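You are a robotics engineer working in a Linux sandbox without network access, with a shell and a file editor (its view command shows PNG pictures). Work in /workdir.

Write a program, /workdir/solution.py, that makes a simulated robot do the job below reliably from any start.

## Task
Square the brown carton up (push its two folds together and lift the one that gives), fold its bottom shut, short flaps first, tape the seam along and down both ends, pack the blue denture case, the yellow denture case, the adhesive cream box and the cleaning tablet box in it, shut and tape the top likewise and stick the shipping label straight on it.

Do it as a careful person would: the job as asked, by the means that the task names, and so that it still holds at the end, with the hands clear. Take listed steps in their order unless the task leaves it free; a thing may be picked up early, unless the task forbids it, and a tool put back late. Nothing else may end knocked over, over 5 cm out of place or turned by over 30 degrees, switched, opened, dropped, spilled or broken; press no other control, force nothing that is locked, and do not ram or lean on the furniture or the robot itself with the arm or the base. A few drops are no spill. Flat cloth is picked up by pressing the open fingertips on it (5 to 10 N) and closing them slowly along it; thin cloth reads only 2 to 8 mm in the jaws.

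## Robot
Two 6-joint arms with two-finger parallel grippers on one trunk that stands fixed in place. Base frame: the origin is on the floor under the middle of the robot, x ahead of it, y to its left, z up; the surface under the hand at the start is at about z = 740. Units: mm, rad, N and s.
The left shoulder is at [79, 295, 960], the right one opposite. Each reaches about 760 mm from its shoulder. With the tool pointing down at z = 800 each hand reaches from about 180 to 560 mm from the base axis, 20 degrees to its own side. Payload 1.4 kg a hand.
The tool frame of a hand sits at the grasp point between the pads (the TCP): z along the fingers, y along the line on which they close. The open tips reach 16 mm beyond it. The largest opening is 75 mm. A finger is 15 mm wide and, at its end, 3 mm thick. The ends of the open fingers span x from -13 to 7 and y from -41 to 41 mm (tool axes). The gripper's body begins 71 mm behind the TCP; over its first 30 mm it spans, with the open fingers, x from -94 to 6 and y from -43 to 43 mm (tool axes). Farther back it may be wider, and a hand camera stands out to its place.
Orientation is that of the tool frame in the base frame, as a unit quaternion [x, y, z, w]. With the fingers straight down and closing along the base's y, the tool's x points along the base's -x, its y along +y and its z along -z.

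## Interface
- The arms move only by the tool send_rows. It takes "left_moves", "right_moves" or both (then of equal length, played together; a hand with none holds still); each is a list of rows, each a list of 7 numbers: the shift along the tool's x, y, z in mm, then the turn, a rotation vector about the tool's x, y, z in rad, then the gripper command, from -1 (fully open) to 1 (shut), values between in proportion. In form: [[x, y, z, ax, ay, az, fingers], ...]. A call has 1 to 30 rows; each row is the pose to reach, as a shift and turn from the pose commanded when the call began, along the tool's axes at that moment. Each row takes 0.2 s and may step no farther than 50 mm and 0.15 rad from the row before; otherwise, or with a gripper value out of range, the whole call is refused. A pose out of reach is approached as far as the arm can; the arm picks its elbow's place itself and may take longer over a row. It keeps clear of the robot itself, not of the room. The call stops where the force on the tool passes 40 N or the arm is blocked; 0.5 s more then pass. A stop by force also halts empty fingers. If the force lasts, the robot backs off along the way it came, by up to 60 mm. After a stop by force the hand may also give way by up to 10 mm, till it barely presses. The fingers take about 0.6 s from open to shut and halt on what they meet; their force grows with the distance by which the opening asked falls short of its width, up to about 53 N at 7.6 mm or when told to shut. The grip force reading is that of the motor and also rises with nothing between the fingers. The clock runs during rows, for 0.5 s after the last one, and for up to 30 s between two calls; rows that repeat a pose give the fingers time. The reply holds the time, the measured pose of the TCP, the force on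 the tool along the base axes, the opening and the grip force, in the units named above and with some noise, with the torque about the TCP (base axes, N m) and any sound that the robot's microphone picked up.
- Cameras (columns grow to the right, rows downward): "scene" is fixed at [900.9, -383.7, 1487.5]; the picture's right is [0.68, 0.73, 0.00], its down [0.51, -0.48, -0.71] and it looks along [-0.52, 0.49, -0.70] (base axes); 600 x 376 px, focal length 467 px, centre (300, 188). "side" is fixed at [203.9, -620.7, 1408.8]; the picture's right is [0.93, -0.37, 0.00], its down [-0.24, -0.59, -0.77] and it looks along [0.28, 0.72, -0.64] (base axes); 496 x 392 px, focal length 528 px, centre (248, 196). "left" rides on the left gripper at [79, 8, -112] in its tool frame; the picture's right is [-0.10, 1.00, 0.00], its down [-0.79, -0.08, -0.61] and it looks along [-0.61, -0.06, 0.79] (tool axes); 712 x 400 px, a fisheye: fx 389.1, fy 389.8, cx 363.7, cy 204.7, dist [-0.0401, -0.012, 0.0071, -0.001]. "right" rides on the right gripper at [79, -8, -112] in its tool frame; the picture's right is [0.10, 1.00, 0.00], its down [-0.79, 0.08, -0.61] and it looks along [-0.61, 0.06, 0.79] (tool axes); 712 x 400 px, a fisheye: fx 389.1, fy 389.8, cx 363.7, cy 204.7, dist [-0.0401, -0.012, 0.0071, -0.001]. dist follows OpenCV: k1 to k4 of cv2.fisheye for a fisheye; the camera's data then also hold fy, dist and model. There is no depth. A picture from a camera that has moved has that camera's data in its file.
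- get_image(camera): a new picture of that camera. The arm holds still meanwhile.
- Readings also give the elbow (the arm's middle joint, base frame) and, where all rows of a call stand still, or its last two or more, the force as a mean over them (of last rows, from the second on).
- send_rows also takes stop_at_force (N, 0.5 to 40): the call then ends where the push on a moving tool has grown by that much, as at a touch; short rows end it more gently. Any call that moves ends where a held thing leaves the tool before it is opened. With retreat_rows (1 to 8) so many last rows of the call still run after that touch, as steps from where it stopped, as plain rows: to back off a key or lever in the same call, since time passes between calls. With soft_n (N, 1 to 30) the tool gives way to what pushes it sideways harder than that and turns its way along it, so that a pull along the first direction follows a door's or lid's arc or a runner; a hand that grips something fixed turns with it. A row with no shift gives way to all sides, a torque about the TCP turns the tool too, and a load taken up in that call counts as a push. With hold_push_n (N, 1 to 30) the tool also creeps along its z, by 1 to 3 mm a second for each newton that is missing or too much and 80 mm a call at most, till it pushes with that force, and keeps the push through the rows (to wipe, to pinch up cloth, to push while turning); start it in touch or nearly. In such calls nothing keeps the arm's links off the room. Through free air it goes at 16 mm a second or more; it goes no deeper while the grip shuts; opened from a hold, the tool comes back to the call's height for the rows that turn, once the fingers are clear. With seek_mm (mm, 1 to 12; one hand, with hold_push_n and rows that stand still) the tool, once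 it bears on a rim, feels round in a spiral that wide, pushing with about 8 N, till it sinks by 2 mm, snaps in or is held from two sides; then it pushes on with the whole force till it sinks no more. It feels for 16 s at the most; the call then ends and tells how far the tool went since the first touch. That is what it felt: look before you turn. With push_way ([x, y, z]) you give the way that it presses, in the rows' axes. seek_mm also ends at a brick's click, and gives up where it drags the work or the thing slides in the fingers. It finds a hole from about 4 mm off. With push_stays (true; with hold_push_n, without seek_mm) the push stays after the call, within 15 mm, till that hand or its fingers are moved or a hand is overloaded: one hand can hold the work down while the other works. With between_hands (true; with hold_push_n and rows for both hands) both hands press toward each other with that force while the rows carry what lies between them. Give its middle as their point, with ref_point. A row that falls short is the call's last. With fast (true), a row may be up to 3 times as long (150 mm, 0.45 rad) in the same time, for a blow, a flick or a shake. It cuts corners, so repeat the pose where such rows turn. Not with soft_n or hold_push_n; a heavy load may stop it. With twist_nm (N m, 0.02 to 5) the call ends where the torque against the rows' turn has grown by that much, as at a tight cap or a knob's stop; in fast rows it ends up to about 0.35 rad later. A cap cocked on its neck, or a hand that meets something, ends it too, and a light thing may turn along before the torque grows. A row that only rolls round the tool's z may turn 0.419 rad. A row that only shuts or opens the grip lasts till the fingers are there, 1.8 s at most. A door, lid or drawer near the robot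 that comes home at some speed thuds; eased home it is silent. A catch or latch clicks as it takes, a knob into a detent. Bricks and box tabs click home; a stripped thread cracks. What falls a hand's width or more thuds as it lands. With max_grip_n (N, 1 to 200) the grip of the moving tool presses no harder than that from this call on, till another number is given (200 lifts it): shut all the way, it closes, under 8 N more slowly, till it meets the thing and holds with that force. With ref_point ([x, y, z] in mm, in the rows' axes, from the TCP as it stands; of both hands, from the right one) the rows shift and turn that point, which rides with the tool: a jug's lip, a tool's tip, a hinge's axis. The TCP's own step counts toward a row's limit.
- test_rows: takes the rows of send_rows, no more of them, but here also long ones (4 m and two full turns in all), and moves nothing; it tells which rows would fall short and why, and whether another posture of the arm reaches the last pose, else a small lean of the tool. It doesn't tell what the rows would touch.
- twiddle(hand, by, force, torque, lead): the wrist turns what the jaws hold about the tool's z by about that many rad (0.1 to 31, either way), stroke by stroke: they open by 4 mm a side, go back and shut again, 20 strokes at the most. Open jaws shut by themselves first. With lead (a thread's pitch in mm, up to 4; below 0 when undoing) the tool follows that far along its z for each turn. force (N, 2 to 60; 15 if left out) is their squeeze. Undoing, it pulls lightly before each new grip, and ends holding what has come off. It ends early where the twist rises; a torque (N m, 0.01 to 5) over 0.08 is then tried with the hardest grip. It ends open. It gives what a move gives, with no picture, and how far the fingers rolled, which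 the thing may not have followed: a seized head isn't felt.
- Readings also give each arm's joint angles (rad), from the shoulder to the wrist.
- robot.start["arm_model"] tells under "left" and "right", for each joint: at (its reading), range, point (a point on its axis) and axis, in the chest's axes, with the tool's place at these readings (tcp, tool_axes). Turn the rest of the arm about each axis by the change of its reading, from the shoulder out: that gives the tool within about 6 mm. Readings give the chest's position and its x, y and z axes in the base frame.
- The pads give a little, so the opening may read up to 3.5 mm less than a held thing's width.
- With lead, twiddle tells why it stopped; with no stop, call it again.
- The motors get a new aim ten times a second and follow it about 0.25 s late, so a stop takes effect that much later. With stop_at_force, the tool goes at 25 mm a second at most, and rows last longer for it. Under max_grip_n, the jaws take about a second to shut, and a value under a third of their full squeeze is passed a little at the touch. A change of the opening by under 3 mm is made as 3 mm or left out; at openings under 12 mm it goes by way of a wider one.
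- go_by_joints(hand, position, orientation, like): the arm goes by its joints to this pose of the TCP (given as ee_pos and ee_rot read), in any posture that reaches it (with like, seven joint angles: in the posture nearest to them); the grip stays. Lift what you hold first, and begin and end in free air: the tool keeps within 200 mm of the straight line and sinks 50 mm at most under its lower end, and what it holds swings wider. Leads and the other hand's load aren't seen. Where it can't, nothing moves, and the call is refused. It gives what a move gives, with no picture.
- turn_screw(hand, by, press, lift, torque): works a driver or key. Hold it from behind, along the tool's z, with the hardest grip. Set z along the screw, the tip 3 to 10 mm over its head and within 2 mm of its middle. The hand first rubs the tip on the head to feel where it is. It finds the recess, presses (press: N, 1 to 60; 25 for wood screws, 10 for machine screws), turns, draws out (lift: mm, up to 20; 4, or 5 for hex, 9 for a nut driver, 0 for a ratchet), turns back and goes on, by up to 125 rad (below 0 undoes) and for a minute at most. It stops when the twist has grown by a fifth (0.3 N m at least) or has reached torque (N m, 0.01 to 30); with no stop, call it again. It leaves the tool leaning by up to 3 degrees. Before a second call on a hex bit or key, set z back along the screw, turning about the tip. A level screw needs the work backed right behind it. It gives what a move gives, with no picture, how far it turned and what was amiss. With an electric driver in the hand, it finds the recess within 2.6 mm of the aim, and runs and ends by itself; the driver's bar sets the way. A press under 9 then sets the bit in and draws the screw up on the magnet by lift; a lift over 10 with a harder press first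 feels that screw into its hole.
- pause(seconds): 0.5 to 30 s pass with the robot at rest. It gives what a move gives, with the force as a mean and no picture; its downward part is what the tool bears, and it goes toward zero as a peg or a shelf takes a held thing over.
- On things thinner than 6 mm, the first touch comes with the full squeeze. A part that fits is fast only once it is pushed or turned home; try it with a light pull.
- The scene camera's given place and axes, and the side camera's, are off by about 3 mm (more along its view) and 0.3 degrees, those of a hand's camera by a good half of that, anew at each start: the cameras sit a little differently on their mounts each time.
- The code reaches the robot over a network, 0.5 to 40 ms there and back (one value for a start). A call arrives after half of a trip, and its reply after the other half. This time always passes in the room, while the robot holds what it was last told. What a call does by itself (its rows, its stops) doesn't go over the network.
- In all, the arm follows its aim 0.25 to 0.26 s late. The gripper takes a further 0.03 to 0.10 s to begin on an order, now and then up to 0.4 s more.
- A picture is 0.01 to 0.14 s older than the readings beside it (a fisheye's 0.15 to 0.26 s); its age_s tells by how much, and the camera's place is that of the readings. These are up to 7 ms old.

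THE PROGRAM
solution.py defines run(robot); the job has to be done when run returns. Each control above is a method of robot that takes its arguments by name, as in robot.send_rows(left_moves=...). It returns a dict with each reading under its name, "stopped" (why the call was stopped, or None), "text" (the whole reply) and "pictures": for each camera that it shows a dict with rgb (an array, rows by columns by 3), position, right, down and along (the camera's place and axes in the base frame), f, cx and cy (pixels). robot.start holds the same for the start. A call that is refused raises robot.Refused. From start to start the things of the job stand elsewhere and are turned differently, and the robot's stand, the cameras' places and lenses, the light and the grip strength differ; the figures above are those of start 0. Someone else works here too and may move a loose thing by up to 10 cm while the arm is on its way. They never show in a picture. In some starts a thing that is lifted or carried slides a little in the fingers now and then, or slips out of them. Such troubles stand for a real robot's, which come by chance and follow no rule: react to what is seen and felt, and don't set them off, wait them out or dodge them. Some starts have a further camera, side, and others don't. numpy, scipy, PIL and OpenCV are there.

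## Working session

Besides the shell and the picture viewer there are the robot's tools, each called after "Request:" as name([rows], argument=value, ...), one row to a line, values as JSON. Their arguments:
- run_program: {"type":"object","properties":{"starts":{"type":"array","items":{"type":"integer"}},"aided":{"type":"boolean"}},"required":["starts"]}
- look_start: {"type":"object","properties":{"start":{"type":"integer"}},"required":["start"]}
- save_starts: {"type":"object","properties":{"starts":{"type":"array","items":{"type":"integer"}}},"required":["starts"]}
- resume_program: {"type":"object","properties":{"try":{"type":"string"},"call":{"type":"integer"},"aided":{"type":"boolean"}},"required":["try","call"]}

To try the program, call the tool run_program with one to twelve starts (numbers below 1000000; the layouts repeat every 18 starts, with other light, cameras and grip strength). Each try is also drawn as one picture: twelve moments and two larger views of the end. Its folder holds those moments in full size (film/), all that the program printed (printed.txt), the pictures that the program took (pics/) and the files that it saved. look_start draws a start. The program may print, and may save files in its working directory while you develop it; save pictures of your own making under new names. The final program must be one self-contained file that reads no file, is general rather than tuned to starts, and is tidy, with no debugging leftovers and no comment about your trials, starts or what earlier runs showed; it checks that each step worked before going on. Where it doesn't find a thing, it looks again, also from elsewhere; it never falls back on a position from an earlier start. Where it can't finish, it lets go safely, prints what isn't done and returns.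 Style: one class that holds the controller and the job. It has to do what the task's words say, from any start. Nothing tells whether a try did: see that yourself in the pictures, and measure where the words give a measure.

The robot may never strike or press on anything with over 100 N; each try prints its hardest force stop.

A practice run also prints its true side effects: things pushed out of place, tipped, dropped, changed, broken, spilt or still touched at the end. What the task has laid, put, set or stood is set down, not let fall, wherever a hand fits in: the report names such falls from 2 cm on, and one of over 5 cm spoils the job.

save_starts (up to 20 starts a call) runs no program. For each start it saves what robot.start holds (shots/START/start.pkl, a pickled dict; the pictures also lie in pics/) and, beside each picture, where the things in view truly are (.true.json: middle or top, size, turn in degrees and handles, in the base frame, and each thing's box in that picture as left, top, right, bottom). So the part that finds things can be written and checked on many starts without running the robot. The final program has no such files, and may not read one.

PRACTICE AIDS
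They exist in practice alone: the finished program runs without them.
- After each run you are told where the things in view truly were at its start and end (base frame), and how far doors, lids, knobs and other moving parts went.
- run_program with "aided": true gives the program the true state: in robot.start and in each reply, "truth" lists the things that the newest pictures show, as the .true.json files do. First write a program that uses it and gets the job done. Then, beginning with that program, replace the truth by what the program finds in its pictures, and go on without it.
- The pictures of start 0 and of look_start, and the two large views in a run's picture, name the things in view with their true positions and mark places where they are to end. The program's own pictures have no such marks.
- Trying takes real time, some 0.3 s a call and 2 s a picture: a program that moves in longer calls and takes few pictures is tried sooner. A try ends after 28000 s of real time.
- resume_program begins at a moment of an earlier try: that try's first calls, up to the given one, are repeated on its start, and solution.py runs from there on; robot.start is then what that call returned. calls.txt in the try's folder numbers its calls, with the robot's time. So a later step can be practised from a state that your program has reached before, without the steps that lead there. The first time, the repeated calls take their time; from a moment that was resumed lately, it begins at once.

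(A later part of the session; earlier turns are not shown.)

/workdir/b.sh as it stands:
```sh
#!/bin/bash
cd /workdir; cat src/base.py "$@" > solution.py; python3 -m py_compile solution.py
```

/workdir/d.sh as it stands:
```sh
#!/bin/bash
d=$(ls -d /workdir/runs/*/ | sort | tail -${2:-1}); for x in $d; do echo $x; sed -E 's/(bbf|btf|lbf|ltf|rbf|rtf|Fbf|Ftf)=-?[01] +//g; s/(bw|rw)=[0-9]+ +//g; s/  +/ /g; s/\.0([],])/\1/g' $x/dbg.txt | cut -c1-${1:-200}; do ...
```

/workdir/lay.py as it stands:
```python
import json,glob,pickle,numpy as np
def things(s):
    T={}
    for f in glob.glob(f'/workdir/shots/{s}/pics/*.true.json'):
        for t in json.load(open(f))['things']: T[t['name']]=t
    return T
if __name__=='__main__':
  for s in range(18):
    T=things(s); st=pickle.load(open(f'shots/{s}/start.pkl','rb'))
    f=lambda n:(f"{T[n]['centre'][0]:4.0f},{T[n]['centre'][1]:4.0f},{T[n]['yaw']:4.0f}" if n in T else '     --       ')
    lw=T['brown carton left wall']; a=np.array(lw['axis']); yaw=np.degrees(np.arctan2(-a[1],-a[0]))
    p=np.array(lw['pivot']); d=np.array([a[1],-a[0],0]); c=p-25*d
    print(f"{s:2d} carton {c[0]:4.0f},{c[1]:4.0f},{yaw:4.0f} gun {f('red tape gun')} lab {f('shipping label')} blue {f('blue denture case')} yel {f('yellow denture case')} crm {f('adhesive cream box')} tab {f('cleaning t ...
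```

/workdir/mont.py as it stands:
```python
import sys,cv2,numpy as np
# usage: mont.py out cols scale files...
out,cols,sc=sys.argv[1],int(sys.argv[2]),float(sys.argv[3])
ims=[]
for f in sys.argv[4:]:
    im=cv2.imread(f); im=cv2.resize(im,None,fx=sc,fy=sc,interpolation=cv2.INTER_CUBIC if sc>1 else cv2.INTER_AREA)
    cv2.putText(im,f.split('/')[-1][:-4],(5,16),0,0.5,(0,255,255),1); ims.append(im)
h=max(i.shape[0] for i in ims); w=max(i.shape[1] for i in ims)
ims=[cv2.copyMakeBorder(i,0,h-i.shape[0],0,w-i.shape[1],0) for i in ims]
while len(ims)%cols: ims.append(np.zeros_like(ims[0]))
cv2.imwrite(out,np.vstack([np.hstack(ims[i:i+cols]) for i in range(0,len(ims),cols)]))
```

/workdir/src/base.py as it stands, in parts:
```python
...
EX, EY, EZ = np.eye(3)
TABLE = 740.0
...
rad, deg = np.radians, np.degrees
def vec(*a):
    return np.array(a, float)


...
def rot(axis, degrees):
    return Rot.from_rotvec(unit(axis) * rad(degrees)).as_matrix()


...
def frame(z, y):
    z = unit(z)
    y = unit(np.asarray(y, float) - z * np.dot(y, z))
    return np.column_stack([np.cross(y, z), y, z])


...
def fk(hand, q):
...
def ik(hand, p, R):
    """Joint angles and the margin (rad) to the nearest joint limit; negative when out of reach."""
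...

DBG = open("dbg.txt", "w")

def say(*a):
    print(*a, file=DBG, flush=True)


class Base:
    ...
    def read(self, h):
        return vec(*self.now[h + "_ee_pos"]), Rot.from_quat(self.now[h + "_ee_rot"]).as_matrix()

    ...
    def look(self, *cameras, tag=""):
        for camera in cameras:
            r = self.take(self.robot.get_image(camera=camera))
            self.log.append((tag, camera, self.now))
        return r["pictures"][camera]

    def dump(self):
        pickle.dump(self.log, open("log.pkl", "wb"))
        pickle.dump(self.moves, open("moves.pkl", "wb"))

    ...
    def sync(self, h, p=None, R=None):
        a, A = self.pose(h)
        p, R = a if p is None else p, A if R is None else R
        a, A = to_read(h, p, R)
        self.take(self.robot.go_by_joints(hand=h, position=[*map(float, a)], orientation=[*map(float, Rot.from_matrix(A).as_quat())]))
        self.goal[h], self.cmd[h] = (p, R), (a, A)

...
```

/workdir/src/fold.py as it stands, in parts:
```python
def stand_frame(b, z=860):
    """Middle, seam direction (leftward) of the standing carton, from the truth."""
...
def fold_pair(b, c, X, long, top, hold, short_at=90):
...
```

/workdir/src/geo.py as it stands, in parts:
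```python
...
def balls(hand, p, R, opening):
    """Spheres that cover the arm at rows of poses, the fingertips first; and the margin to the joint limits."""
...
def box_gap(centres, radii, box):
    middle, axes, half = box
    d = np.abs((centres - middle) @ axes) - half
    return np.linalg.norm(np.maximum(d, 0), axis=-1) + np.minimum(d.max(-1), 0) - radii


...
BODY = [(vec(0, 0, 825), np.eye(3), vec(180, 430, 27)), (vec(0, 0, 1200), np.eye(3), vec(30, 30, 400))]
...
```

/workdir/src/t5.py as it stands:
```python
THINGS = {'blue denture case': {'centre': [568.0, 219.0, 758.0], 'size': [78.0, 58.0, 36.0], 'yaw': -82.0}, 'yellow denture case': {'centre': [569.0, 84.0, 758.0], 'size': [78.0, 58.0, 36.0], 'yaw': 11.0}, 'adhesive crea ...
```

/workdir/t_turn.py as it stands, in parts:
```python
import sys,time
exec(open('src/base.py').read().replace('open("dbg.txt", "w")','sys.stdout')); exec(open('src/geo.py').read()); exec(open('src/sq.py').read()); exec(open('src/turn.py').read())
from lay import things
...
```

```bash
cd /workdir && cat src/fold.py src/t5.py e12.py src/gun.py
```

```text
def stand_frame(b, z=860):
    """Middle, seam direction (leftward) of the standing carton, from the truth."""
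    for n in ("inside", "brown carton", "left wall", "right wall"):
        b.truth.pop(n, None)
    b.look("side"); b.look("scene")
    T = b.truth
    if "inside" in T:
        c, X = vec(*T["inside"]["top"]), rot(EZ, T["inside"]["yaw"]) @ EX
    else:
        l, r = vec(*T["left wall"]["centre"]), vec(*T["right wall"]["centre"])
        c, X = (l + r) / 2, unit(l - r)
    c[2] = z
    return c, X if X[1] > 0 else -X


def flap_box(c, N, long, theta):
    """The flap over the wall with outward normal N, folded in by theta (degrees, one or many)."""
    th = rad(np.atleast_1d(theta).astype(float))[:, None]
    f, n = EZ * np.cos(th) - N * np.sin(th), N * np.cos(th) + EZ * np.sin(th)
    hinge = c + (N * 70 + EZ * 48 if long else N * 95 + EZ * 44.5)
    return (hinge + 35 * f)[:, None], np.stack([np.cross(f, n), f, n], -1), vec(95 if long else 67, 35, 1.5)


def leaning(x):
    """Tool axes from its lean toward x and y and its roll, in degrees."""
    x = np.atleast_2d(rad(x))
    return Rot.from_rotvec(x[:, [1, 0, 2]] * (1, -1, 0)).as_matrix() @ turns(EZ, x[:, 2]) @ DOWN


def plan_pair(c, X, N, long, thetas, others, boxes, r=52):
    """Both hands fold the flaps over the walls N (left hand) and -N (right hand)."""
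    k = np.linspace(0, 1, len(thetas))[:, None]
    flaps = {h: flap_box(c, N * SIDE[h], long, thetas) for h in HANDS}
    T = np.cross(EZ, N)
    body = (c, np.column_stack([X, np.cross(EZ, X), EZ]), vec(95, 70, 48))
    def poses(x):
        out = {}
        for h, y in zip(HANDS, (x[:6], x[6:12])):
            R = leaning(y[:3] + k * y[3:])
            m, A, _ = flaps[h]
            out[h] = m[:, 0] + A[:, :, 1] * (r - 35) + A[:, :, 2] * 3 + T * x[12] - R @ TIP, R
        return out
    def score(x):
        P = poses(x)
        gs, S = [], []
        for h in HANDS:
            g, cs, rs = room_gap(h, *P[h], 0, boxes + others)
            reach = np.minimum(np.linalg.norm(cs - (P[h][0] + P[h][1] @ TIP)[:, None], axis=-1) / 150, 1)
            gs += [g, (box_gap(cs, rs, flaps[h]) / reach)[:, TIPS:].min(), box_gap(cs, rs, flaps[HANDS[h == "left"]]).min() + 5]
            S += [cs, rs]
        return min(*gs, ball_gap(*S).min() - 5, 30) - 0.02 * np.abs(x[[3, 4, 5, 9, 10, 11]]).sum() - 0.1 * abs(x[12])
    lo, hi = (-40, -60, -180, -30, -30, -1), (60, 60, 180, 30, 30, 1)
    x, sc = search(score, lo + lo + (-40,), hi + hi + (40,), rounds=25, size=100)
    say("pair", x.round(), sc)
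    return poses(x)


def fold_pair(b, c, X, long, top, hold, short_at=90):
    Y = np.cross(EZ, X)
    N = (Y if Y[0] < 0 else -Y) if long else X
    boxes = thing_boxes(b.truth)
    others = [flap_box(c, X * s, False, short_at) if long else flap_box(c, Y * s, True, 0) for s in (-1, 1)]
    thetas = np.linspace(-20, top, 9)
    P = plan_pair(c, X, N, long, thetas, [] if long else others, boxes)
    own = [(c, np.column_stack([X, Y, EZ]), vec(95, 70, 120))]
    for h in HANDS:
        transit(b, h, P[h][0][0] + N * SIDE[h] * 10, P[h][1][0], boxes + own, 1)
    W = lambda k, f=0: {h: bear(h, P[h][0][k], P[h][1][k], (-EZ * f, P[h][0][k])) for h in HANDS}
    for k in range(9):
        b.move(**W(k), step=8); b.angles(round(thetas[k]))
    b.move(**W(8, 3), step=8); b.show("held"); b.angles()
    b.look("scene")
    b.wait(hold); b.angles("held")
    for k in (6, 4, 2, 0):
        b.move(**W(k), step=12)
    b.angles("free")
    for _ in range(3):
        b.wait(10); b.angles("10s")

THINGS = {'blue denture case': {'centre': [568.0, 219.0, 758.0], 'size': [78.0, 58.0, 36.0], 'yaw': -82.0}, 'yellow denture case': {'centre': [569.0, 84.0, 758.0], 'size': [78.0, 58.0, 36.0], 'yaw': 11.0}, 'adhesive cream box': {'centre': [366.0, -171.0, 752.0], 'size': [105.0, 30.0, 24.0], 'yaw': 144.0}, 'cleaning tablet box': {'centre': [573.0, -31.0, 757.0], 'size': [70.0, 45.0, 34.0], 'yaw': -102.0}, 'shipping label': {'centre': [530.0, -160.0, 815.0], 'size': [76.0, 114.0, 0.0], 'yaw': -86.0}, 'red tape gun': {'centre': [418.0, 395.0, 769.0], 'size': [307.0, 125.0, 58.0], 'yaw': 9.0}}

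def run(robot):
    b = Base(robot)
    b.truth.update(THINGS)
    b.sync("left"); b.sync("right")
    v = rot(EZ, 5) @ EY; u = np.cross(v, EZ)
    c = vec(395, 104, 813)
    C0 = np.column_stack([v, EZ, u])
    own = [(c, C0, vec(95, 70, 120))]
    transit(b, "right", vec(300, -250, 1000), down(0, 20), thing_boxes(b.truth) + own)
    hoist(b, c, C0, -1, c - u * 10, 4)
    c, X = stand_frame(b); say(c, X)
    fold_pair(b, c, X, False, 140, 10)
    b.dump()

GAM, GA = 20, -55
def gun_tool(P, psi, al):
    d = rot(EZ, psi) @ EX; a = -(d * np.cos(rad(al)) + EZ * np.sin(rad(al))); b = -d * np.sin(rad(al)) + EZ * np.cos(rad(al)); c = np.cross(a, b)
    R = frame(-c * np.cos(rad(GAM)) + a * np.sin(rad(GAM)), b)
    return P + a * (GA - 142) + b * (-15 + 47) - c * 9, R


def pick_gun(b):
    g = b.truth["red tape gun"]
    G = rot(EZ, g["yaw"]); c = vec(*g["centre"])
    R = down(g["yaw"], GAM); p = c + G @ vec(GA, -15, -9)
    b.move(left=(p - R[:, 2] * 90, R, -0.3))
    b.move(left=(p - R[:, 2] * 35,), step=15); b.settle("left", 1); b.show("above", ["left"]); b.look("left")
    b.move(left=(p,), step=10); b.show("at", ["left"])
    b.move(left=[(None, None, 1)] * 4); b.show("shut", ["left"])
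    b.move(left=(p + EZ * 100,), step=10); b.show("up", ["left"]); b.look("left"); say(b.truth["red tape gun"])
```

View /workdir/start0/pics/000_scene.png

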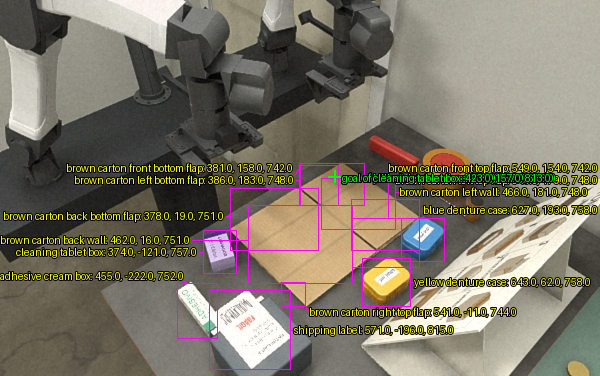

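```bash
cd /workdir && python3 lay.py 2>/dev/null | cut -c1-220 | head -22; python3 - <<'E'
import json
T=json.load(open('/workdir/shots/5/pics/000_scene.true.json'))
for t in (T if isinstance(T,list) else T.get('things',T)): print(t)
E
```

```text
 0 carton  464,  86,  -1 gun      --        lab  571,-196, -91 blue  627, 193,  95 yel  643,  62, -94 crm  455,-222, 178 tab  374,-121, -22 True [ 901. -384. 1488.] [330.2, 219.6, 954.6] [322.4, -80.9, 955.5]
 1 carton  447, 107,  16 gun      --        lab  636,-207,-104 blue  654, 243,-100 yel  638, 110, -86 crm  358,-191,-176 tab  685, -70, 149 True [  78. -528. 1654.] [335.3, 208.5, 954.6] [281.8, -433.0, 952.8]
 2 carton  352,  44, -12 gun      --        lab  535,-207,-126 blue  592, 206,-112 yel  577,  57,  -8 crm  374,-207, 148 tab  511, -46, -92 True [ -54. -943. 1546.] [338.6, 201.9, 954.7] [324.5, -83.0, 955.3]
 3 carton  363, 149,  14 gun  420, 433,   4 lab  522,-109, -85 blue  545, 272, -75 yel  557, 115, -71 crm  379, -65,  47 tab  660, -66, 113 True [1048. -238. 1513.] [300.1, 258.2, 1019.5] [297.0, -401.2, 952.1]
 4 carton  480,  60,  -6 gun      --        lab  536,-253, -99 blue  664, 164, -92 yel  639, -38,   8 crm  388,-142, 152 tab  672,-154, 167 True [1168.  138. 1441.] [290.0, 165.9, 1017.8] [270.3, -452.3, 990.6]
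 5 carton  395, 111,   4 gun  418, 395,   9 lab  530,-160, -86 blue  568, 219, -82 yel  569,  84,  11 crm  366,-171, 144 tab  573, -31,-102 True [1262. -468. 1722.] [333.8, 214.7, 954.7] [290.5, -424.5, 1012.3]
 6 carton  364, 193,  -3 gun      --        lab  540, -62, -80 blue  552, 335, -96 yel  540,  86, -99 crm  329,-118, 128 tab  440,-116,  -7 True [1080. -390. 1385.] [347.1, 273.2, 955.3] [304.0, -387.3, 986.9]
 7 carton  454,  29,  13 gun      --        lab  666,-229,-113 blue  660, 177, 103 yel  657, -69, -80 crm  512,-220,-176 tab  394,-278,-178 True [  57. -536. 1641.] [254.6, 95.1, 1005.5] [255.5, -468.5, 987.7]
 8 carton  403, 160,   3 gun      --        lab  543,-112,-110 blue  607, 265,-104 yel  599, 162, -87 crm  420,-134, -11 tab  599,  31, -82 True [  94. -541. 1657.] [305.4, 250.0, 1025.1] [301.0, -401.0, 952.4]
 9 carton  484,  83,   1 gun      --        lab  604,-194, -89 blue  650, 214, 112 yel  664,  67, -92 crm  473,-258,  24 tab  667, -18,-179 True [ 227. -570. 1660.] [277.4, 188.6, 1010.5] [279.7, -440.7, 1013.4]
10 carton  412,  31,   2 gun  468, 367,  14 lab  558,-181,-111 blue  578, 234, 177 yel  598, 108,-109 crm  437,-239,-120 tab  575, -42, -79 True [ 726. -661. 1542.] [358.8, 166.6, 955.3] [275.1, -445.9, 954.0]
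11 carton  456, 143,   6 gun  470, 428,  11 lab  598,-124, -84 blue  625, 256, -80 yel  636, 142, -87 crm  417, -96,  42 tab  620,  37, -95 True [  94. -480. 1652.] [346.7, 275.1, 954.5] [295.4, -408.7, 951.8]
12 carton  324, 321,  31 gun  197, 561,  45 lab  563, 124, -70 blue  419, 524, -60 yel  497, 419, -50 crm  444,  98, -81 tab  572, 327,  71 True [ 507. -438. 1651.] [159.5, 544.2, 955.1] [314.9, -347.2, 954.5]
13 carton  414, 106,   8 gun      --        lab  632,-140,-106 blue  607, 268, -48 yel  635, 147, -91 crm  548,-145,  93 tab  643,  51,   2 True [ -53. -666. 1953.] [343.6, 251.4, 954.9] [292.5, -418.7, 981.7]
14 carton  409,  95,   5 gun  464, 374,   8 lab  601,-203, -84 blue  584, 205, -77 yel  605,  84, -87 crm  484,-221, -49 tab  604, -17,  80 True [ 146. -845. 1885.] [339.9, 203.2, 955.2] [284.0, -435.0, 953.7]
15 carton  310,  70,   7 gun  355, 354,   4 lab  497,-210,-112 blue  500, 223,-108 yel  506, 123,  10 crm  371,-131,  11 tab  504, -69,  49 True [ 979.  231. 1418.] [312.8, 245.4, 982.7] [286.8, -428.1, 986.2]
16 carton  417,  71,  -7 gun      --        lab  499,-221, -97 blue  597, 158, 160 yel  586,  47, -73 crm  305,-203, -29 tab  580, -84, -94 True [ 966.   77. 1526.] [281.1, 179.0, 1023.1] [309.6, -122.8, 955.4]
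17 carton  417, -19, -14 gun  474, 262,   0 lab  568,-305, -94 blue  625,  80, -92 yel  598, -28, -99 crm  460,-283,  50 tab  593,-128, -82 True [ 992. -396. 1544.] [306.4, 136.0, 991.2] [250.7, -477.7, 1001.1]
{'name': 'blue denture case', 'centre': [568.0, 219.0, 758.0], 'size': [78.0, 58.0, 36.0], 'yaw': -82.0, 'tilt': 0, 'foot_top_z': [740.0, 776.0], 'box': [401, 240, 436, 272]}
{'name': 'brown carton inside', 'top': [348.0, 178.0, 813.0], 'size': [178.0, 128.0], 'yaw': -86.0}
{'name': 'yellow denture case', 'centre': [569.0, 84.0, 758.0], 'size': [78.0, 58.0, 36.0], 'yaw': 11.0, 'tilt': 0, 'foot_top_z': [740.0, 776.0], 'box': [357, 257, 392, 292]}
{'name': 'adhesive cream box', 'centre': [366.0, -171.0, 752.0], 'size': [105.0, 30.0, 24.0], 'yaw': 144.0, 'tilt': 0, 'foot_top_z': [740.0, 764.0], 'box': [237, 240, 258, 276]}
{'name': 'cleaning tablet box', 'centre': [573.0, -31.0, 757.0], 'size': [70.0, 45.0, 34.0], 'yaw': -102.0, 'tilt': 0, 'foot_top_z': [740.0, 774.0], 'box': [318, 278, 352, 307]}
{'name': 'shipping label', 'centre': [530.0, -160.0, 815.0], 'size': [76.0, 114.0, 0.0], 'yaw': -86.0, 'tilt': 0, 'foot_top_z': [814.0, 816.0], 'box': [251, 261, 304, 307]}
{'name': 'brown carton left bottom flap', 'centre': [308.0, 200.0, 748.0], 'handles': [[283.0, 176.0, 749.0]], 'moves': 'turns', 'axis': [0.07, -1.0, 0.03], 'pivot': [344.0, 203.0, 748.0], 'now': 0.0, 'shut_open': [90.0, 0.0], 'box': [332, 190, 384, 217]}
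{'name': 'brown carton left wall', 'centre': [388.0, 206.0, 748.0], 'moves': 'turns', 'axis': [-1.0, -0.07, 0.0], 'pivot': [393.0, 136.0, 749.0], 'now': 2.0, 'shut_open': [90.0, 0.0], 'box': [345, 202, 404, 236]}
{'name': 'brown carton front bottom flap', 'centre': [306.0, 175.0, 742.0], 'handles': [[277.0, 203.0, 742.0]], 'moves': 'turns', 'axis': [-0.07, 1.0, 0.0], 'pivot': [342.0, 177.0, 742.0], 'now': 0.0, 'shut_open': [90.0, 0.0]}
{'name': 'brown carton left top flap', 'centre': [468.0, 211.0, 748.0], 'handles': [[495.0, 213.0, 748.0]], 'moves': 'turns', 'axis': [-0.07, 1.0, -0.03], 'pivot': [432.0, 209.0, 748.0], 'now': 0.0, 'shut_open': [90.0, 0.0], 'box': [365, 220, 420, 253]}
{'name': 'brown carton front top flap', 'centre': [474.0, 187.0, 742.0], 'handles': [[501.0, 189.0, 742.0]], 'moves': 'turns', 'axis': [0.07, -1.0, 0.0], 'pivot': [438.0, 184.0, 742.0], 'now': 0.0, 'shut_open': [90.0, 0.0], 'box': [366, 236, 421, 259]}
{'name': 'brown carton back bottom flap', 'centre': [316.0, 35.0, 751.0], 'handles': [[291.0, 3.0, 751.0]], 'moves': 'turns', 'axis': [0.07, -1.0, 0.0], 'pivot': [352.0, 38.0, 751.0], 'now': 0.0, 'shut_open': [90.0, 0.0], 'box': [274, 203, 343, 241]}
{'name': 'brown carton back wall', 'centre': [400.0, 41.0, 751.0], 'moves': 'turns', 'axis': [-1.0, -0.07, 0.0], 'pivot': [407.0, -54.0, 749.0], 'now': 178.0, 'shut_open': [90.0, 0.0], 'box': [286, 217, 365, 265]}
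{'name': 'red tape gun', 'centre': [418.0, 395.0, 769.0], 'size': [307.0, 125.0, 58.0], 'yaw': 9.0, 'tilt': 0, 'foot_top_z': [740.0, 798.0], 'handles': [[329.0, 364.0, 769.0]], 'box': [392, 171, 470, 244]}
{'name': 'brown carton right bottom flap', 'centre': [322.0, 10.0, 744.0], 'handles': [[293.0, 31.0, 743.0]], 'moves': 'turns', 'axis': [-0.07, 1.0, -0.03], 'pivot': [358.0, 13.0, 744.0], 'now': -0.0, 'shut_open': [90.0, 0.0]}
{'name': 'brown carton right wall', 'centre': [402.0, 16.0, 744.0], 'moves': 'turns', 'axis': [-1.0, -0.07, 0.0], 'pivot': [397.0, 86.0, 743.0], 'now': 2.0, 'shut_open': [90.0, 0.0]}
```

```bash
cd /workdir
cat > e13.py <<'E'

def run(robot):
    b = Base(robot)
    b.truth.update(THINGS)
    b.sync("left"); b.sync("right")
    c, X = stand_frame(b); say(c, X)
    fold_pair(b, c, X, True, 95, 10, 78)
    b.look("scene", "side")
    b.dump()
E
./b.sh src/geo.py src/sq.py src/turn.py src/fold.py src/t5.py e13.py
```

```text
(no output)
```

Request:
resume_program(try="runs/028_start5", call=79, aided=true)

```text
start 5: the program ran to its end; ended at 284 s after 28 calls; force stops 0; side effects: none; picture: runs/029_start5/film.png
truly, at the start (base frame, mm): blue denture case middle [568.0, 219.0, 758.0], turned -82.0 degrees; brown carton inside top [348.0, 178.0, 813.0], turned -86.0 degrees; yellow denture case middle [569.0, 84.0, 758.0], turned 11.0 degrees; adhesive cream box middle [366.0, -171.0, 752.0], turned 144.0 degrees; cleaning tablet box middle [573.0, -31.0, 757.0], turned -102.0 degrees; shipping label middle [530.0, -160.0, 815.0], turned -86.0 degrees; brown carton left bottom flap middle [308.0, 200.0, 748.0], turned to 0.0 degrees (shut 90.0, open 0.0); brown carton left wall middle [388.0, 206.0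, 748.0], turned to 2.0 degrees (shut 90.0, open 0.0); brown carton front bottom flap middle [306.0, 175.0, 742.0], turned to 0.0 degrees (shut 90.0, open 0.0); brown carton left top flap middle [468.0, 211.0, 748.0], turned to 0.0 degrees (shut 90.0, open 0.0); brown carton front top flap middle [474.0, 187.0, 742.0], turned to 0.0 degrees (shut 90.0, open 0.0); brown carton back bottom flap middle [316.0, 35.0, 751.0], turned to 0.0 degrees (shut 90.0, open 0.0); brown carton back wall middle [400.0, 41.0, 751.0], turned to 178.0 degrees (shut 90.0, open 0.0); red tape gun middle [418.0, 395.0, 769.0], turned 9.0 degrees; brown carton right bottom flap middle [322.0, 10.0, 744.0], turned to -0.0 degrees (shut 90.0, open 0.0); brown carton right wall middle [402.0, 16.0, 744.0], turned to 2.0 degrees (shut 90.0, open 0.0)
truly, at the end (base frame, mm): brown carton middle [298.0, 82.0, 859.0], turned -91.0 degrees; blue denture case middle [568.0, 219.0, 758.0], turned -82.0 degrees; brown carton inside top [370.0, 81.0, 901.0], turned -91.0 degrees; yellow denture case middle [569.0, 84.0, 758.0], turned 11.0 degrees; adhesive cream box middle [366.0, -171.0, 752.0], turned 144.0 degrees; cleaning tablet box middle [573.0, -31.0, 757.0], turned -102.0 degrees; shipping label middle [530.0, -160.0, 815.0], turned -86.0 degrees; brown carton back bottom flap middle [437.0, 83.0, 943.0], turned to 6.9 degrees (shut 90.0, open 0.0); brown carton front bottom flap middle [299.0, 82.0, 943.0], turned to 1.4 degrees (shut 90.0, open 0.0); brown carton left bottom flap middle [371.0, 144.0, 909.0], turned to 81.2 degrees (shut 90.0, open 0.0); brown carton back wall middle [442.0, 83.0, 859.0], turned to 89.3 degrees (shut 90.0, open 0.0); brown carton right bottom flap middle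 [369.0, 20.0, 913.0], turned to 74.6 degrees (shut 90.0, open 0.0); brown carton left wall middle [371.0, 179.0, 859.0], turned to 90.7 degrees (shut 90.0, open 0.0); brown carton right wall middle [369.0, -14.0, 859.0], turned to 90.7 degrees (shut 90.0, open 0.0); brown carton front top flap middle [299.0, 82.0, 775.0], turned to 1.6 degrees (shut 90.0, open 0.0); brown carton back top flap middle [443.0, 83.0, 775.0], turned to -1.3 degrees (shut 90.0, open 0.0)
truly, parts that move: brown carton left bottom flap turns from 90 (shut) to 0 (open) degrees: 0 at the start, 0 to 136.1 on the way, 81.2 at the end; brown carton left wall turns from 90 (shut) to 0 (open) degrees: 2 at the start, 2 to 91.2 on the way, 90.7 at the end; brown carton front bottom flap turns from 90 (shut) to 0 (open) degrees: 0 at the start, -0.7 to 8.1 on the way, 1.4 at the end; brown carton left top flap turns from 90 (shut) to 0 (open) degrees: 0 at the start, 0 to 0 on the way, 0 at the end; brown carton front top flap turns from 90 (shut) to 0 (open) degrees: 0 at the start, -7.4 to 2.9 on the way, 1.6 at the end; brown carton back bottom flap turns from 90 (shut) to 0 (open) degrees: 0 at the start, -30.1 to 23.9 on the way, 6.9 at the end; brown carton back wall turns from 90 (shut) to 0 (open) degrees: 178 at the start, 88.8 to 178 on the way, 89.3 at the end; brown carton right bottom flap turns from 90 (shut) to 0 (open) degrees: -0 at the start, -0 to 124.8 on the way, 74.6 at the end
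```

```bash
cd /workdir && ./d.sh 220; ls runs/029_start5/pics
```

```text
/workdir/runs/029_start5/
[359. 91. 860.] [-0.03 1. -0. ]
pair [ 58. -12. -85. -3. -2. 0. 21. 4. -47. -25. 10. 0. 0.] 1.4006756396247326
transit left -14 [ 26. 36. 55. 77. 91. 91. 93. 94. 97. 100. 88. 74. 68. 57. 47. 42. 43. 44. 43. 37. 29.]
TEXT the left forearm leant on something, up to 21 N stopped in row 19 (left hand): the arm was blocked; the commanded pose is now the measured one
STOPPED stopped in row 19 (left hand): the arm was blocked; the commanded pose is now the measured one
transit right -6 [-4. 3. 8. 17. 24. 29. 33. 35. 35. 34. 31. 26. 21. 17. 14. 13. 10. 6. 3. 1. 0.]
-20 bbf=-4 lbf=81 lw=87 rbf=74 ([286, 89, 859], -87, 90) ('in', [358, 92, 901], -87.0)
-6 Fbf=2 lbf=81 lw=87 rbf=74 ([280, 90, 859], -89, 90) ('in', [352, 92, 901], -89.0)
9 bbf=10 Fbf=4 lbf=81 lw=89 rbf=74 ([289, 96, 859], -94, 90) ('in', [361, 91, 901], -94.0)
23 bbf=14 Fbf=8 lbf=81 lw=90 rbf=75 ([295, 95, 859], -96, 90) ('in', [367, 88, 901], -96.0)
38 bbf=14 Fbf=8 lbf=81 lw=90 rbf=75 ([304, 94, 859], -97, 90) ('in', [376, 85, 901], -97.0)
52 bbf=15 Fbf=8 Ftf=-3 lbf=81 lw=90 rbf=75 ([310, 92, 859], -97, 90) ('in', [382, 84, 901], -97.0)
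66 bbf=15 Fbf=4 Ftf=-7 lbf=81 lw=90 rbf=75 ([318, 91, 859], -96, 90) ('in', [390, 83, 901], -96.0)
81 bbf=16 Ftf=-6 lbf=81 lw=90 rbf=75 ([320, 91, 859], -95, 90) ('in', [392, 85, 901], -95.0)
95 bbf=16 Ftf=-7 lbf=82 lw=90 rbf=76 ([321, 91, 859], -95, 90) ('in', [392, 85, 901], -95.0)
held l p [306.6 96.2 892. ] err [-14.7 -1.8 -9.8] [ 1.3 3.3 -2.1] F [13.6 -1.2 -5.2] op 0.0 
held r p [451.9 89.9 968.7] err [75.3 8.6 60.1] [ 8.1 -16.7 -7.1] F [-9. 3.4 -9.8] op 0.0 
 bbf=16 Ftf=-6 lbf=82 lw=90 rbf=76 ([320, 91, 859], -95, 90) ('in', [392, 85, 901], -95.0)
held bbf=22 Ftf=-6 lbf=85 lw=91 rbf=79 ([320, 91, 859], -95, 90) ('in', [392, 85, 901], -95.0)
free bbf=6 lbf=81 lw=90 rbf=74 ([298, 82, 859], -91, 90) ('in', [370, 81, 901], -91.0)
10s bbf=6 lbf=81 lw=90 rbf=74 ([298, 82, 859], -91, 90) ('in', [370, 81, 901], -91.0)
10s bbf=6 lbf=81 lw=90 rbf=74 ([298, 82, 859], -91, 90) ('in', [370, 81, 901], -91.0)
10s bbf=6 lbf=81 lw=90 rbf=74 ([298, 82, 859], -91, 90) ('in', [370, 81, 901], -91.0)
107_side.json
107_side.png
108_scene.json
108_scene.png
124_scene.json
124_scene.png
135_scene.json
135_scene.png
136_side.json
136_side.png
```

View /workdir/runs/029_start5/film.png

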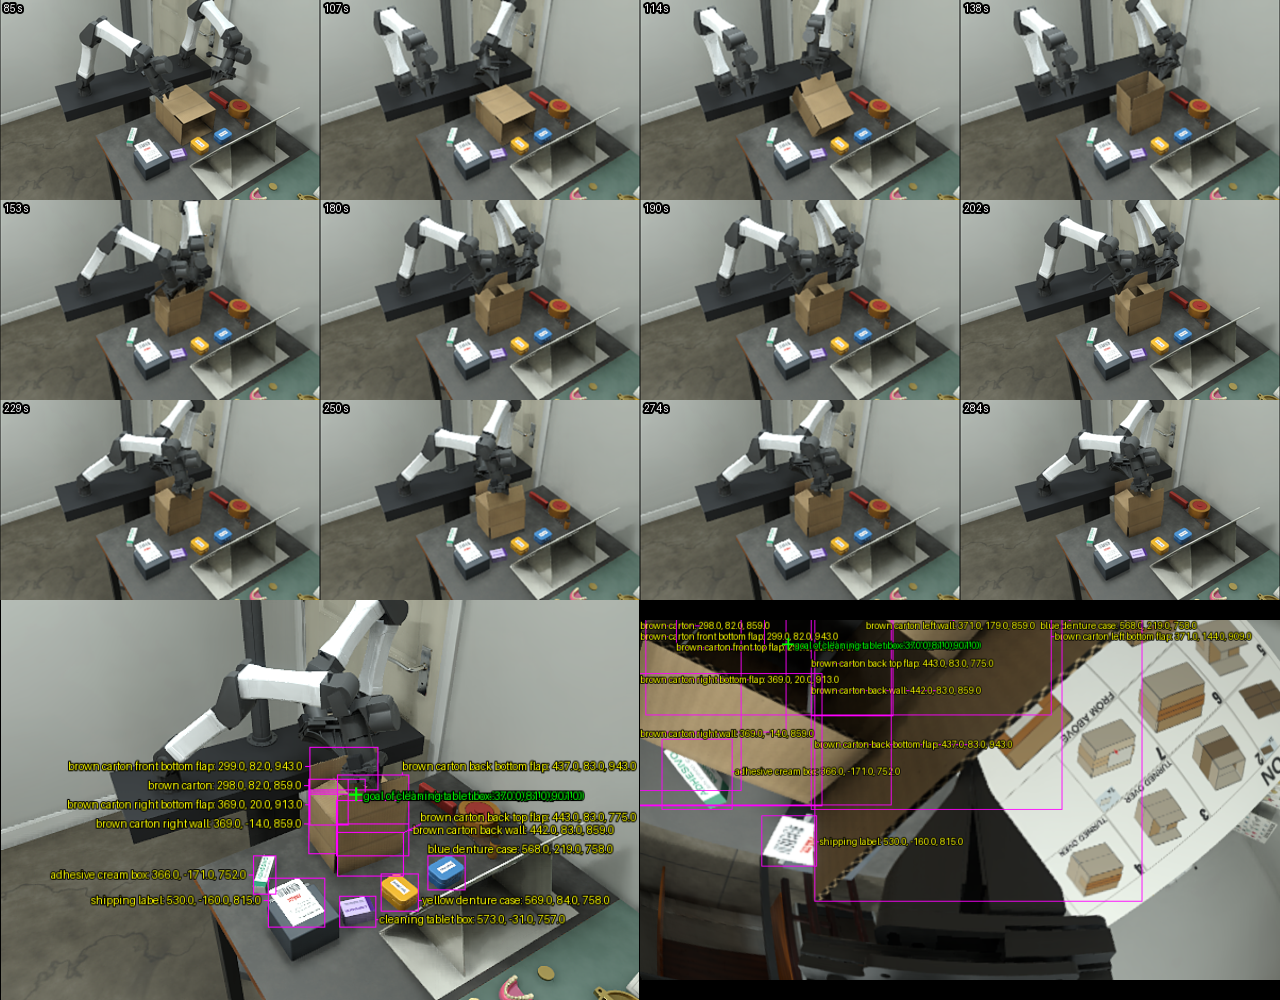

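```bash
cd /workdir && cat > t_x.py <<'E'
import pickle,sys
exec(open('src/base.py').read().replace('open("dbg.txt", "w")','sys.stdout')); exec(open('src/geo.py').read())
M=pickle.load(open('runs/029_start5/moves.pkl','rb'))
for before,cmd,args,opts,now in M[:3]:
    h='left'
    p,R=vec(*now[h+'_ee_pos']),Rot.from_quat(now[h+'_ee_rot']).as_matrix()
    q=ik(h,p,R)[0]
    print(list(args),now['stopped'],p,deg(q),now['left_elbow'],now['left_contact_force'],[x.round() for x in fk(h,q)[2]])
E
python3 t_x.py; python3 mont.py v/m.png 2 1.6 runs/029_start5/pics/124_scene.png runs/029_start5/pics/136_side.png
```

```text
['left_moves'] stopped in row 19 (left hand): the arm was blocked; the commanded pose is now the measured one [ 272.4  106.2 1068.5] [ 53.03 -47.82 142.46  12.07 108.27  -1.39] [-46.0, 440.0, 1136.9] [0.7, 0.3, -1.1] [array([ 72., 284., 960.]), array([ -46.,  440., 1137.]), array([ 104.,  241., 1177.]), array([ 147.,  185., 1156.])]
['right_moves'] None [ 272.4  106.2 1068.5] [ 52.92 -47.86 142.49  12.04 108.08  -1.36] [-46.0, 440.0, 1136.9] [0.4, 0.5, -0.6] [array([ 72., 284., 960.]), array([ -46.,  440., 1137.]), array([ 104.,  242., 1177.]), array([ 147.,  185., 1156.])]
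['right_moves'] None [ 272.4  106.2 1068.5] [ 52.92 -47.86 142.49  12.04 108.08  -1.36] [-46.0, 440.0, 1136.9] [0.8, 0.0, 0.3] [array([ 72., 284., 960.]), array([ -46.,  440., 1137.]), array([ 104.,  242., 1177.]), array([ 147.,  185., 1156.])]
```

View /workdir/v/m.png

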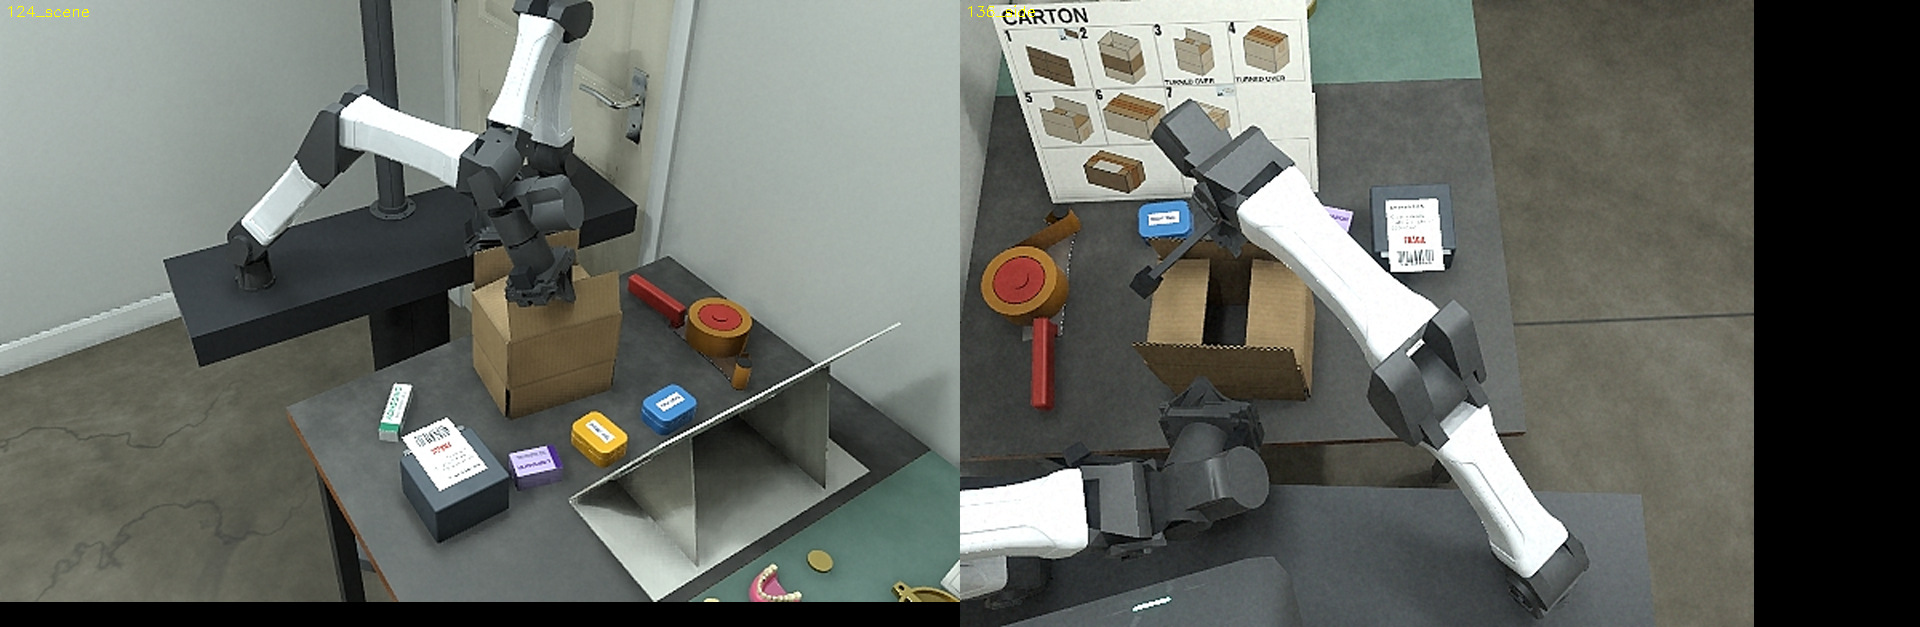

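```bash
cd /workdir
cat > t_tape.py <<'E'
import pickle,sys
exec(open('src/base.py').read().replace('open("dbg.txt", "w")','sys.stdout')); exec(open('src/geo.py').read())
def gun_axes(psi, al):
    d = rot(EZ, psi) @ EX; al=rad(np.asarray(al,float))[:,None]
    a = -(d*np.cos(al)+EZ*np.sin(al)); b = -d*np.sin(al)+EZ*np.cos(al)
    return np.stack([a,b,np.cross(a,b)],-1)
def tool(P,psi,al,gam,ga,flip):
    G=gun_axes(psi,al)
    Rg=frame(-EZ*np.cos(rad(gam))+EX*np.sin(rad(gam)),EY*flip)
    return P+G@vec(ga-142,32,-9),G@Rg
def wall(y): return (vec(0,y+500,1200),np.eye(3),vec(2000,500,1000))
def sc(c,psi,gam,ga,flip,a1=75,a2=40):
    d=rot(EZ,psi)@EX
    P=c+np.array([-107*d-EZ*45,-107*d+EZ*12,EZ*12,107*d+EZ*12,107*d-EZ*45,135*d-EZ*70])
    al=[a1,a1,(a1+a2)/2,a2,a2,a2]
    p,R=tool(P,psi,al,gam,ga,flip)
    cs,r,m=balls('left',p,R,21)
    return min(deg(m.min()),min(box_gap(cs,r,B).min() for B in BODY+[wall(c[1]+370)])-10,(cs[...,2]-r).min()-TABLE-40)
for top in (908,836):
  for flip in (1,-1):
    for gam in (-30,0,20,40,55):
        print(top,flip,gam,' '.join('%4d'%max(-99,max(sc(vec(400,80,top),psi,gam,ga,flip) for ga in(-50,-90,-130))) for psi in range(-60,241,15)))
print('psi       ',' '.join('%4d'%p for p in range(-60,241,15)))
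E
python3 t_tape.py
```

```text
908 1 -30  -99  -79  -86  -64  -41  -28  -39  -50  -60  -48  -55  -60  -99  -89  -99  -99  -99  -99  -99  -99  -99
908 1 0  -99  -99  -99  -86  -47  -47  -47  -47  -47  -47  -47  -47  -47  -89  -88  -88  -89  -88  -88  -88  -88
908 1 20  -99  -99  -99  -99  -75  -47  -59  -47  -39  -31  -21  -10  -49  -25  -47  -62  -75  -83  -85  -83  -99
908 1 40  -99  -99  -99  -99  -99  -73  -52  -54  -54  -56  -39  -24  -10  -33  -34  -54  -69  -78  -82  -81  -99
908 1 55  -99  -99  -99  -99  -99  -98  -61  -57  -63  -74  -58  -45  -17  -60  -31  -56  -60  -69  -73  -75  -99
908 -1 -30  -99  -95  -75  -58  -30   -8    2    3  -14  -21  -23  -38  -87  -86  -99  -99  -99  -99  -99  -99  -99
908 -1 0  -99  -99  -99  -99  -17   12   20   -1  -16   -7    2    0  -15  -98  -97  -96  -97  -96  -95  -95  -99
908 -1 20  -99  -99  -99  -99  -99  -66   -9  -22  -49  -51  -27    7    1  -50  -54  -66  -84  -86  -84  -84  -99
908 -1 40  -99  -99  -99  -99  -99  -99  -74  -28  -64  -83  -73  -37    2  -73  -43  -59  -62  -72  -76  -74  -99
908 -1 55  -99  -99  -99  -99  -99  -99  -99  -63  -52  -91  -96  -72  -20  -20  -43  -41  -72  -58  -71  -69  -94
836 1 -30  -99  -72  -97  -78  -60  -50  -43  -50  -60  -48  -55  -82  -99  -79  -99  -99  -99  -99  -99  -99  -99
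836 1 0  -99  -99  -99  -89  -47  -47  -47  -47  -47  -47  -47  -75  -75  -82  -82  -81  -81  -81  -81  -81  -89
836 1 20  -99  -99  -99  -99  -72  -47  -59  -47  -39  -31  -21  -19  -66  -18  -40  -53  -67  -72  -75  -73  -99
836 1 40  -99  -99  -99  -99  -99  -67  -51  -54  -54  -56  -39  -24  -38  -26  -21  -36  -52  -62  -67  -70  -99
836 1 55  -99  -99  -99  -99  -99  -91  -52  -57  -63  -74  -58  -45  -17  -65  -15  -56  -40  -49  -57  -63  -98
836 -1 -30  -99  -85  -87  -73  -51  -34  -25  -23  -24  -34  -51  -99  -99  -75  -99  -99  -99  -99  -99  -99  -99
836 -1 0  -99  -99  -99  -99  -16   12   16   -1  -16   -7  -20  -23  -78  -91  -90  -90  -89  -89  -89  -89  -99
836 -1 20  -99  -99  -99  -99  -99  -58    0  -22  -49  -51  -27   -4   -3  -36  -54  -60  -67  -78  -78  -77  -99
836 -1 40  -99  -99  -99  -99  -99  -99  -62  -14  -64  -83  -73  -37    0  -59  -31  -51  -60  -53  -69  -68  -94
836 -1 55  -99  -99  -99  -99  -99  -99  -90  -47  -57  -91  -96  -72  -20   -7  -40  -28  -55  -58  -64  -63  -82
psi         -60  -45  -30  -15    0   15   30   45   60   75   90  105  120  135  150  165  180  195  210  225  240
```

```bash
cd /workdir && cat >> t_tape.py <<'E'
E
sed -i '/^for top in (908,836):/,$d' t_tape.py && cat >> t_tape.py <<'E'
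if __name__=="__main__":
  for flip,psis,gams in ((-1,range(-10,61,5),(-15,-5,5,15)),(1,range(100,150,5),(20,30,40,50))):
    print('flip',flip)
    for x in (300,340,380,420,460,500):
        row=[]
        for y in (-80,-20,40,100,160,220,320):
            best=max((min(sc(vec(x,y,top),psi,gam,ga,flip) for top in (908,836)),psi,gam,ga) for psi in psis for gam in gams for ga in (-60,-110))
            row.append('%4d(%3d,%3d,%4d)'%best)
        print(x,' '.join(row))
E
time python3 t_tape.py
```

```text
flip -1
300  -58( 35,-15, -60)  -34(-10,-15, -60)    3( -5, -5,-110)    9( 25,  5,-110)    7( 30, 15, -60)    1( 30, -5,-110)  -10( 55, -5, -60)
340  -40( 35,-15, -60)  -14( 45,-15, -60)    6(  5,  5, -60)   11( 15, -5,-110)    8( 20, -5,-110)    5( 25, -5,-110)   -6( 50, -5, -60)
380  -35( 30,-15, -60)   -6( 45,-15, -60)   15( 30, 15, -60)   16( 25, -5,-110)   12( 25, -5,-110)    9( 30, -5,-110)    0( 45, -5, -60)
420  -31( 25,-15, -60)    3( 35, 15, -60)   21( 30,  5, -60)   15( 30,  5, -60)   10( 30, -5, -60)    8( 35, -5, -60)    0( 45, -5, -60)
460  -25( 20,-15, -60)   10( 30, -5, -60)   15( 35, -5, -60)   13( 35, -5, -60)   11( 35, -5, -60)    8( 35, -5, -60)    0( 45, -5, -60)
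500  -26( 20,-15, -60)    7( 35, -5, -60)   11( 35, -5, -60)    7( 40, -5, -60)    7( 40, -5, -60)    1( 40, -5, -60)   -6( 50, -5, -60)
flip 1
300  -44(115, 20, -60)  -27(115, 20, -60)  -27(120, 30, -60)  -24(110, 50, -60)   -9(110, 30, -60)   -8(115, 20,-110)  -10(135, 20,-110)
340  -56(120, 20, -60)  -25(120, 20, -60)  -21(105, 40, -60)  -26(125, 30, -60)  -21(120, 50, -60)  -12(120, 40,-110)  -10(140, 30,-110)
380  -57(120, 20, -60)  -38(125, 20, -60)  -17(105, 30, -60)  -16(135, 30, -60)  -16(135, 30, -60)  -19(130, 50,-110)  -15(145, 50,-110)
420  -74(125, 30, -60)  -39(100, 50, -60)   -8(115, 50, -60)   -9(120, 40, -60)    0(140, 30, -60)   -4(145, 30, -60)  -21(130, 20, -60)
460  -75(120, 20, -60)  -31(100, 40, -60)   -5(110, 30, -60)   -6(125, 50, -60)   -5(140, 20, -60)  -11(145, 20,-110)  -14(145, 20,-110)
500  -67(100, 20, -60)  -17(100, 20, -60)   -3(115, 20, -60)   -4(120, 30, -60)   -6(140, 20, -60)   -8(140, 30,-110)  -11(145, 30, -60)
real	0m11.225s
user	0m11.175s
sys	0m0.108s
```

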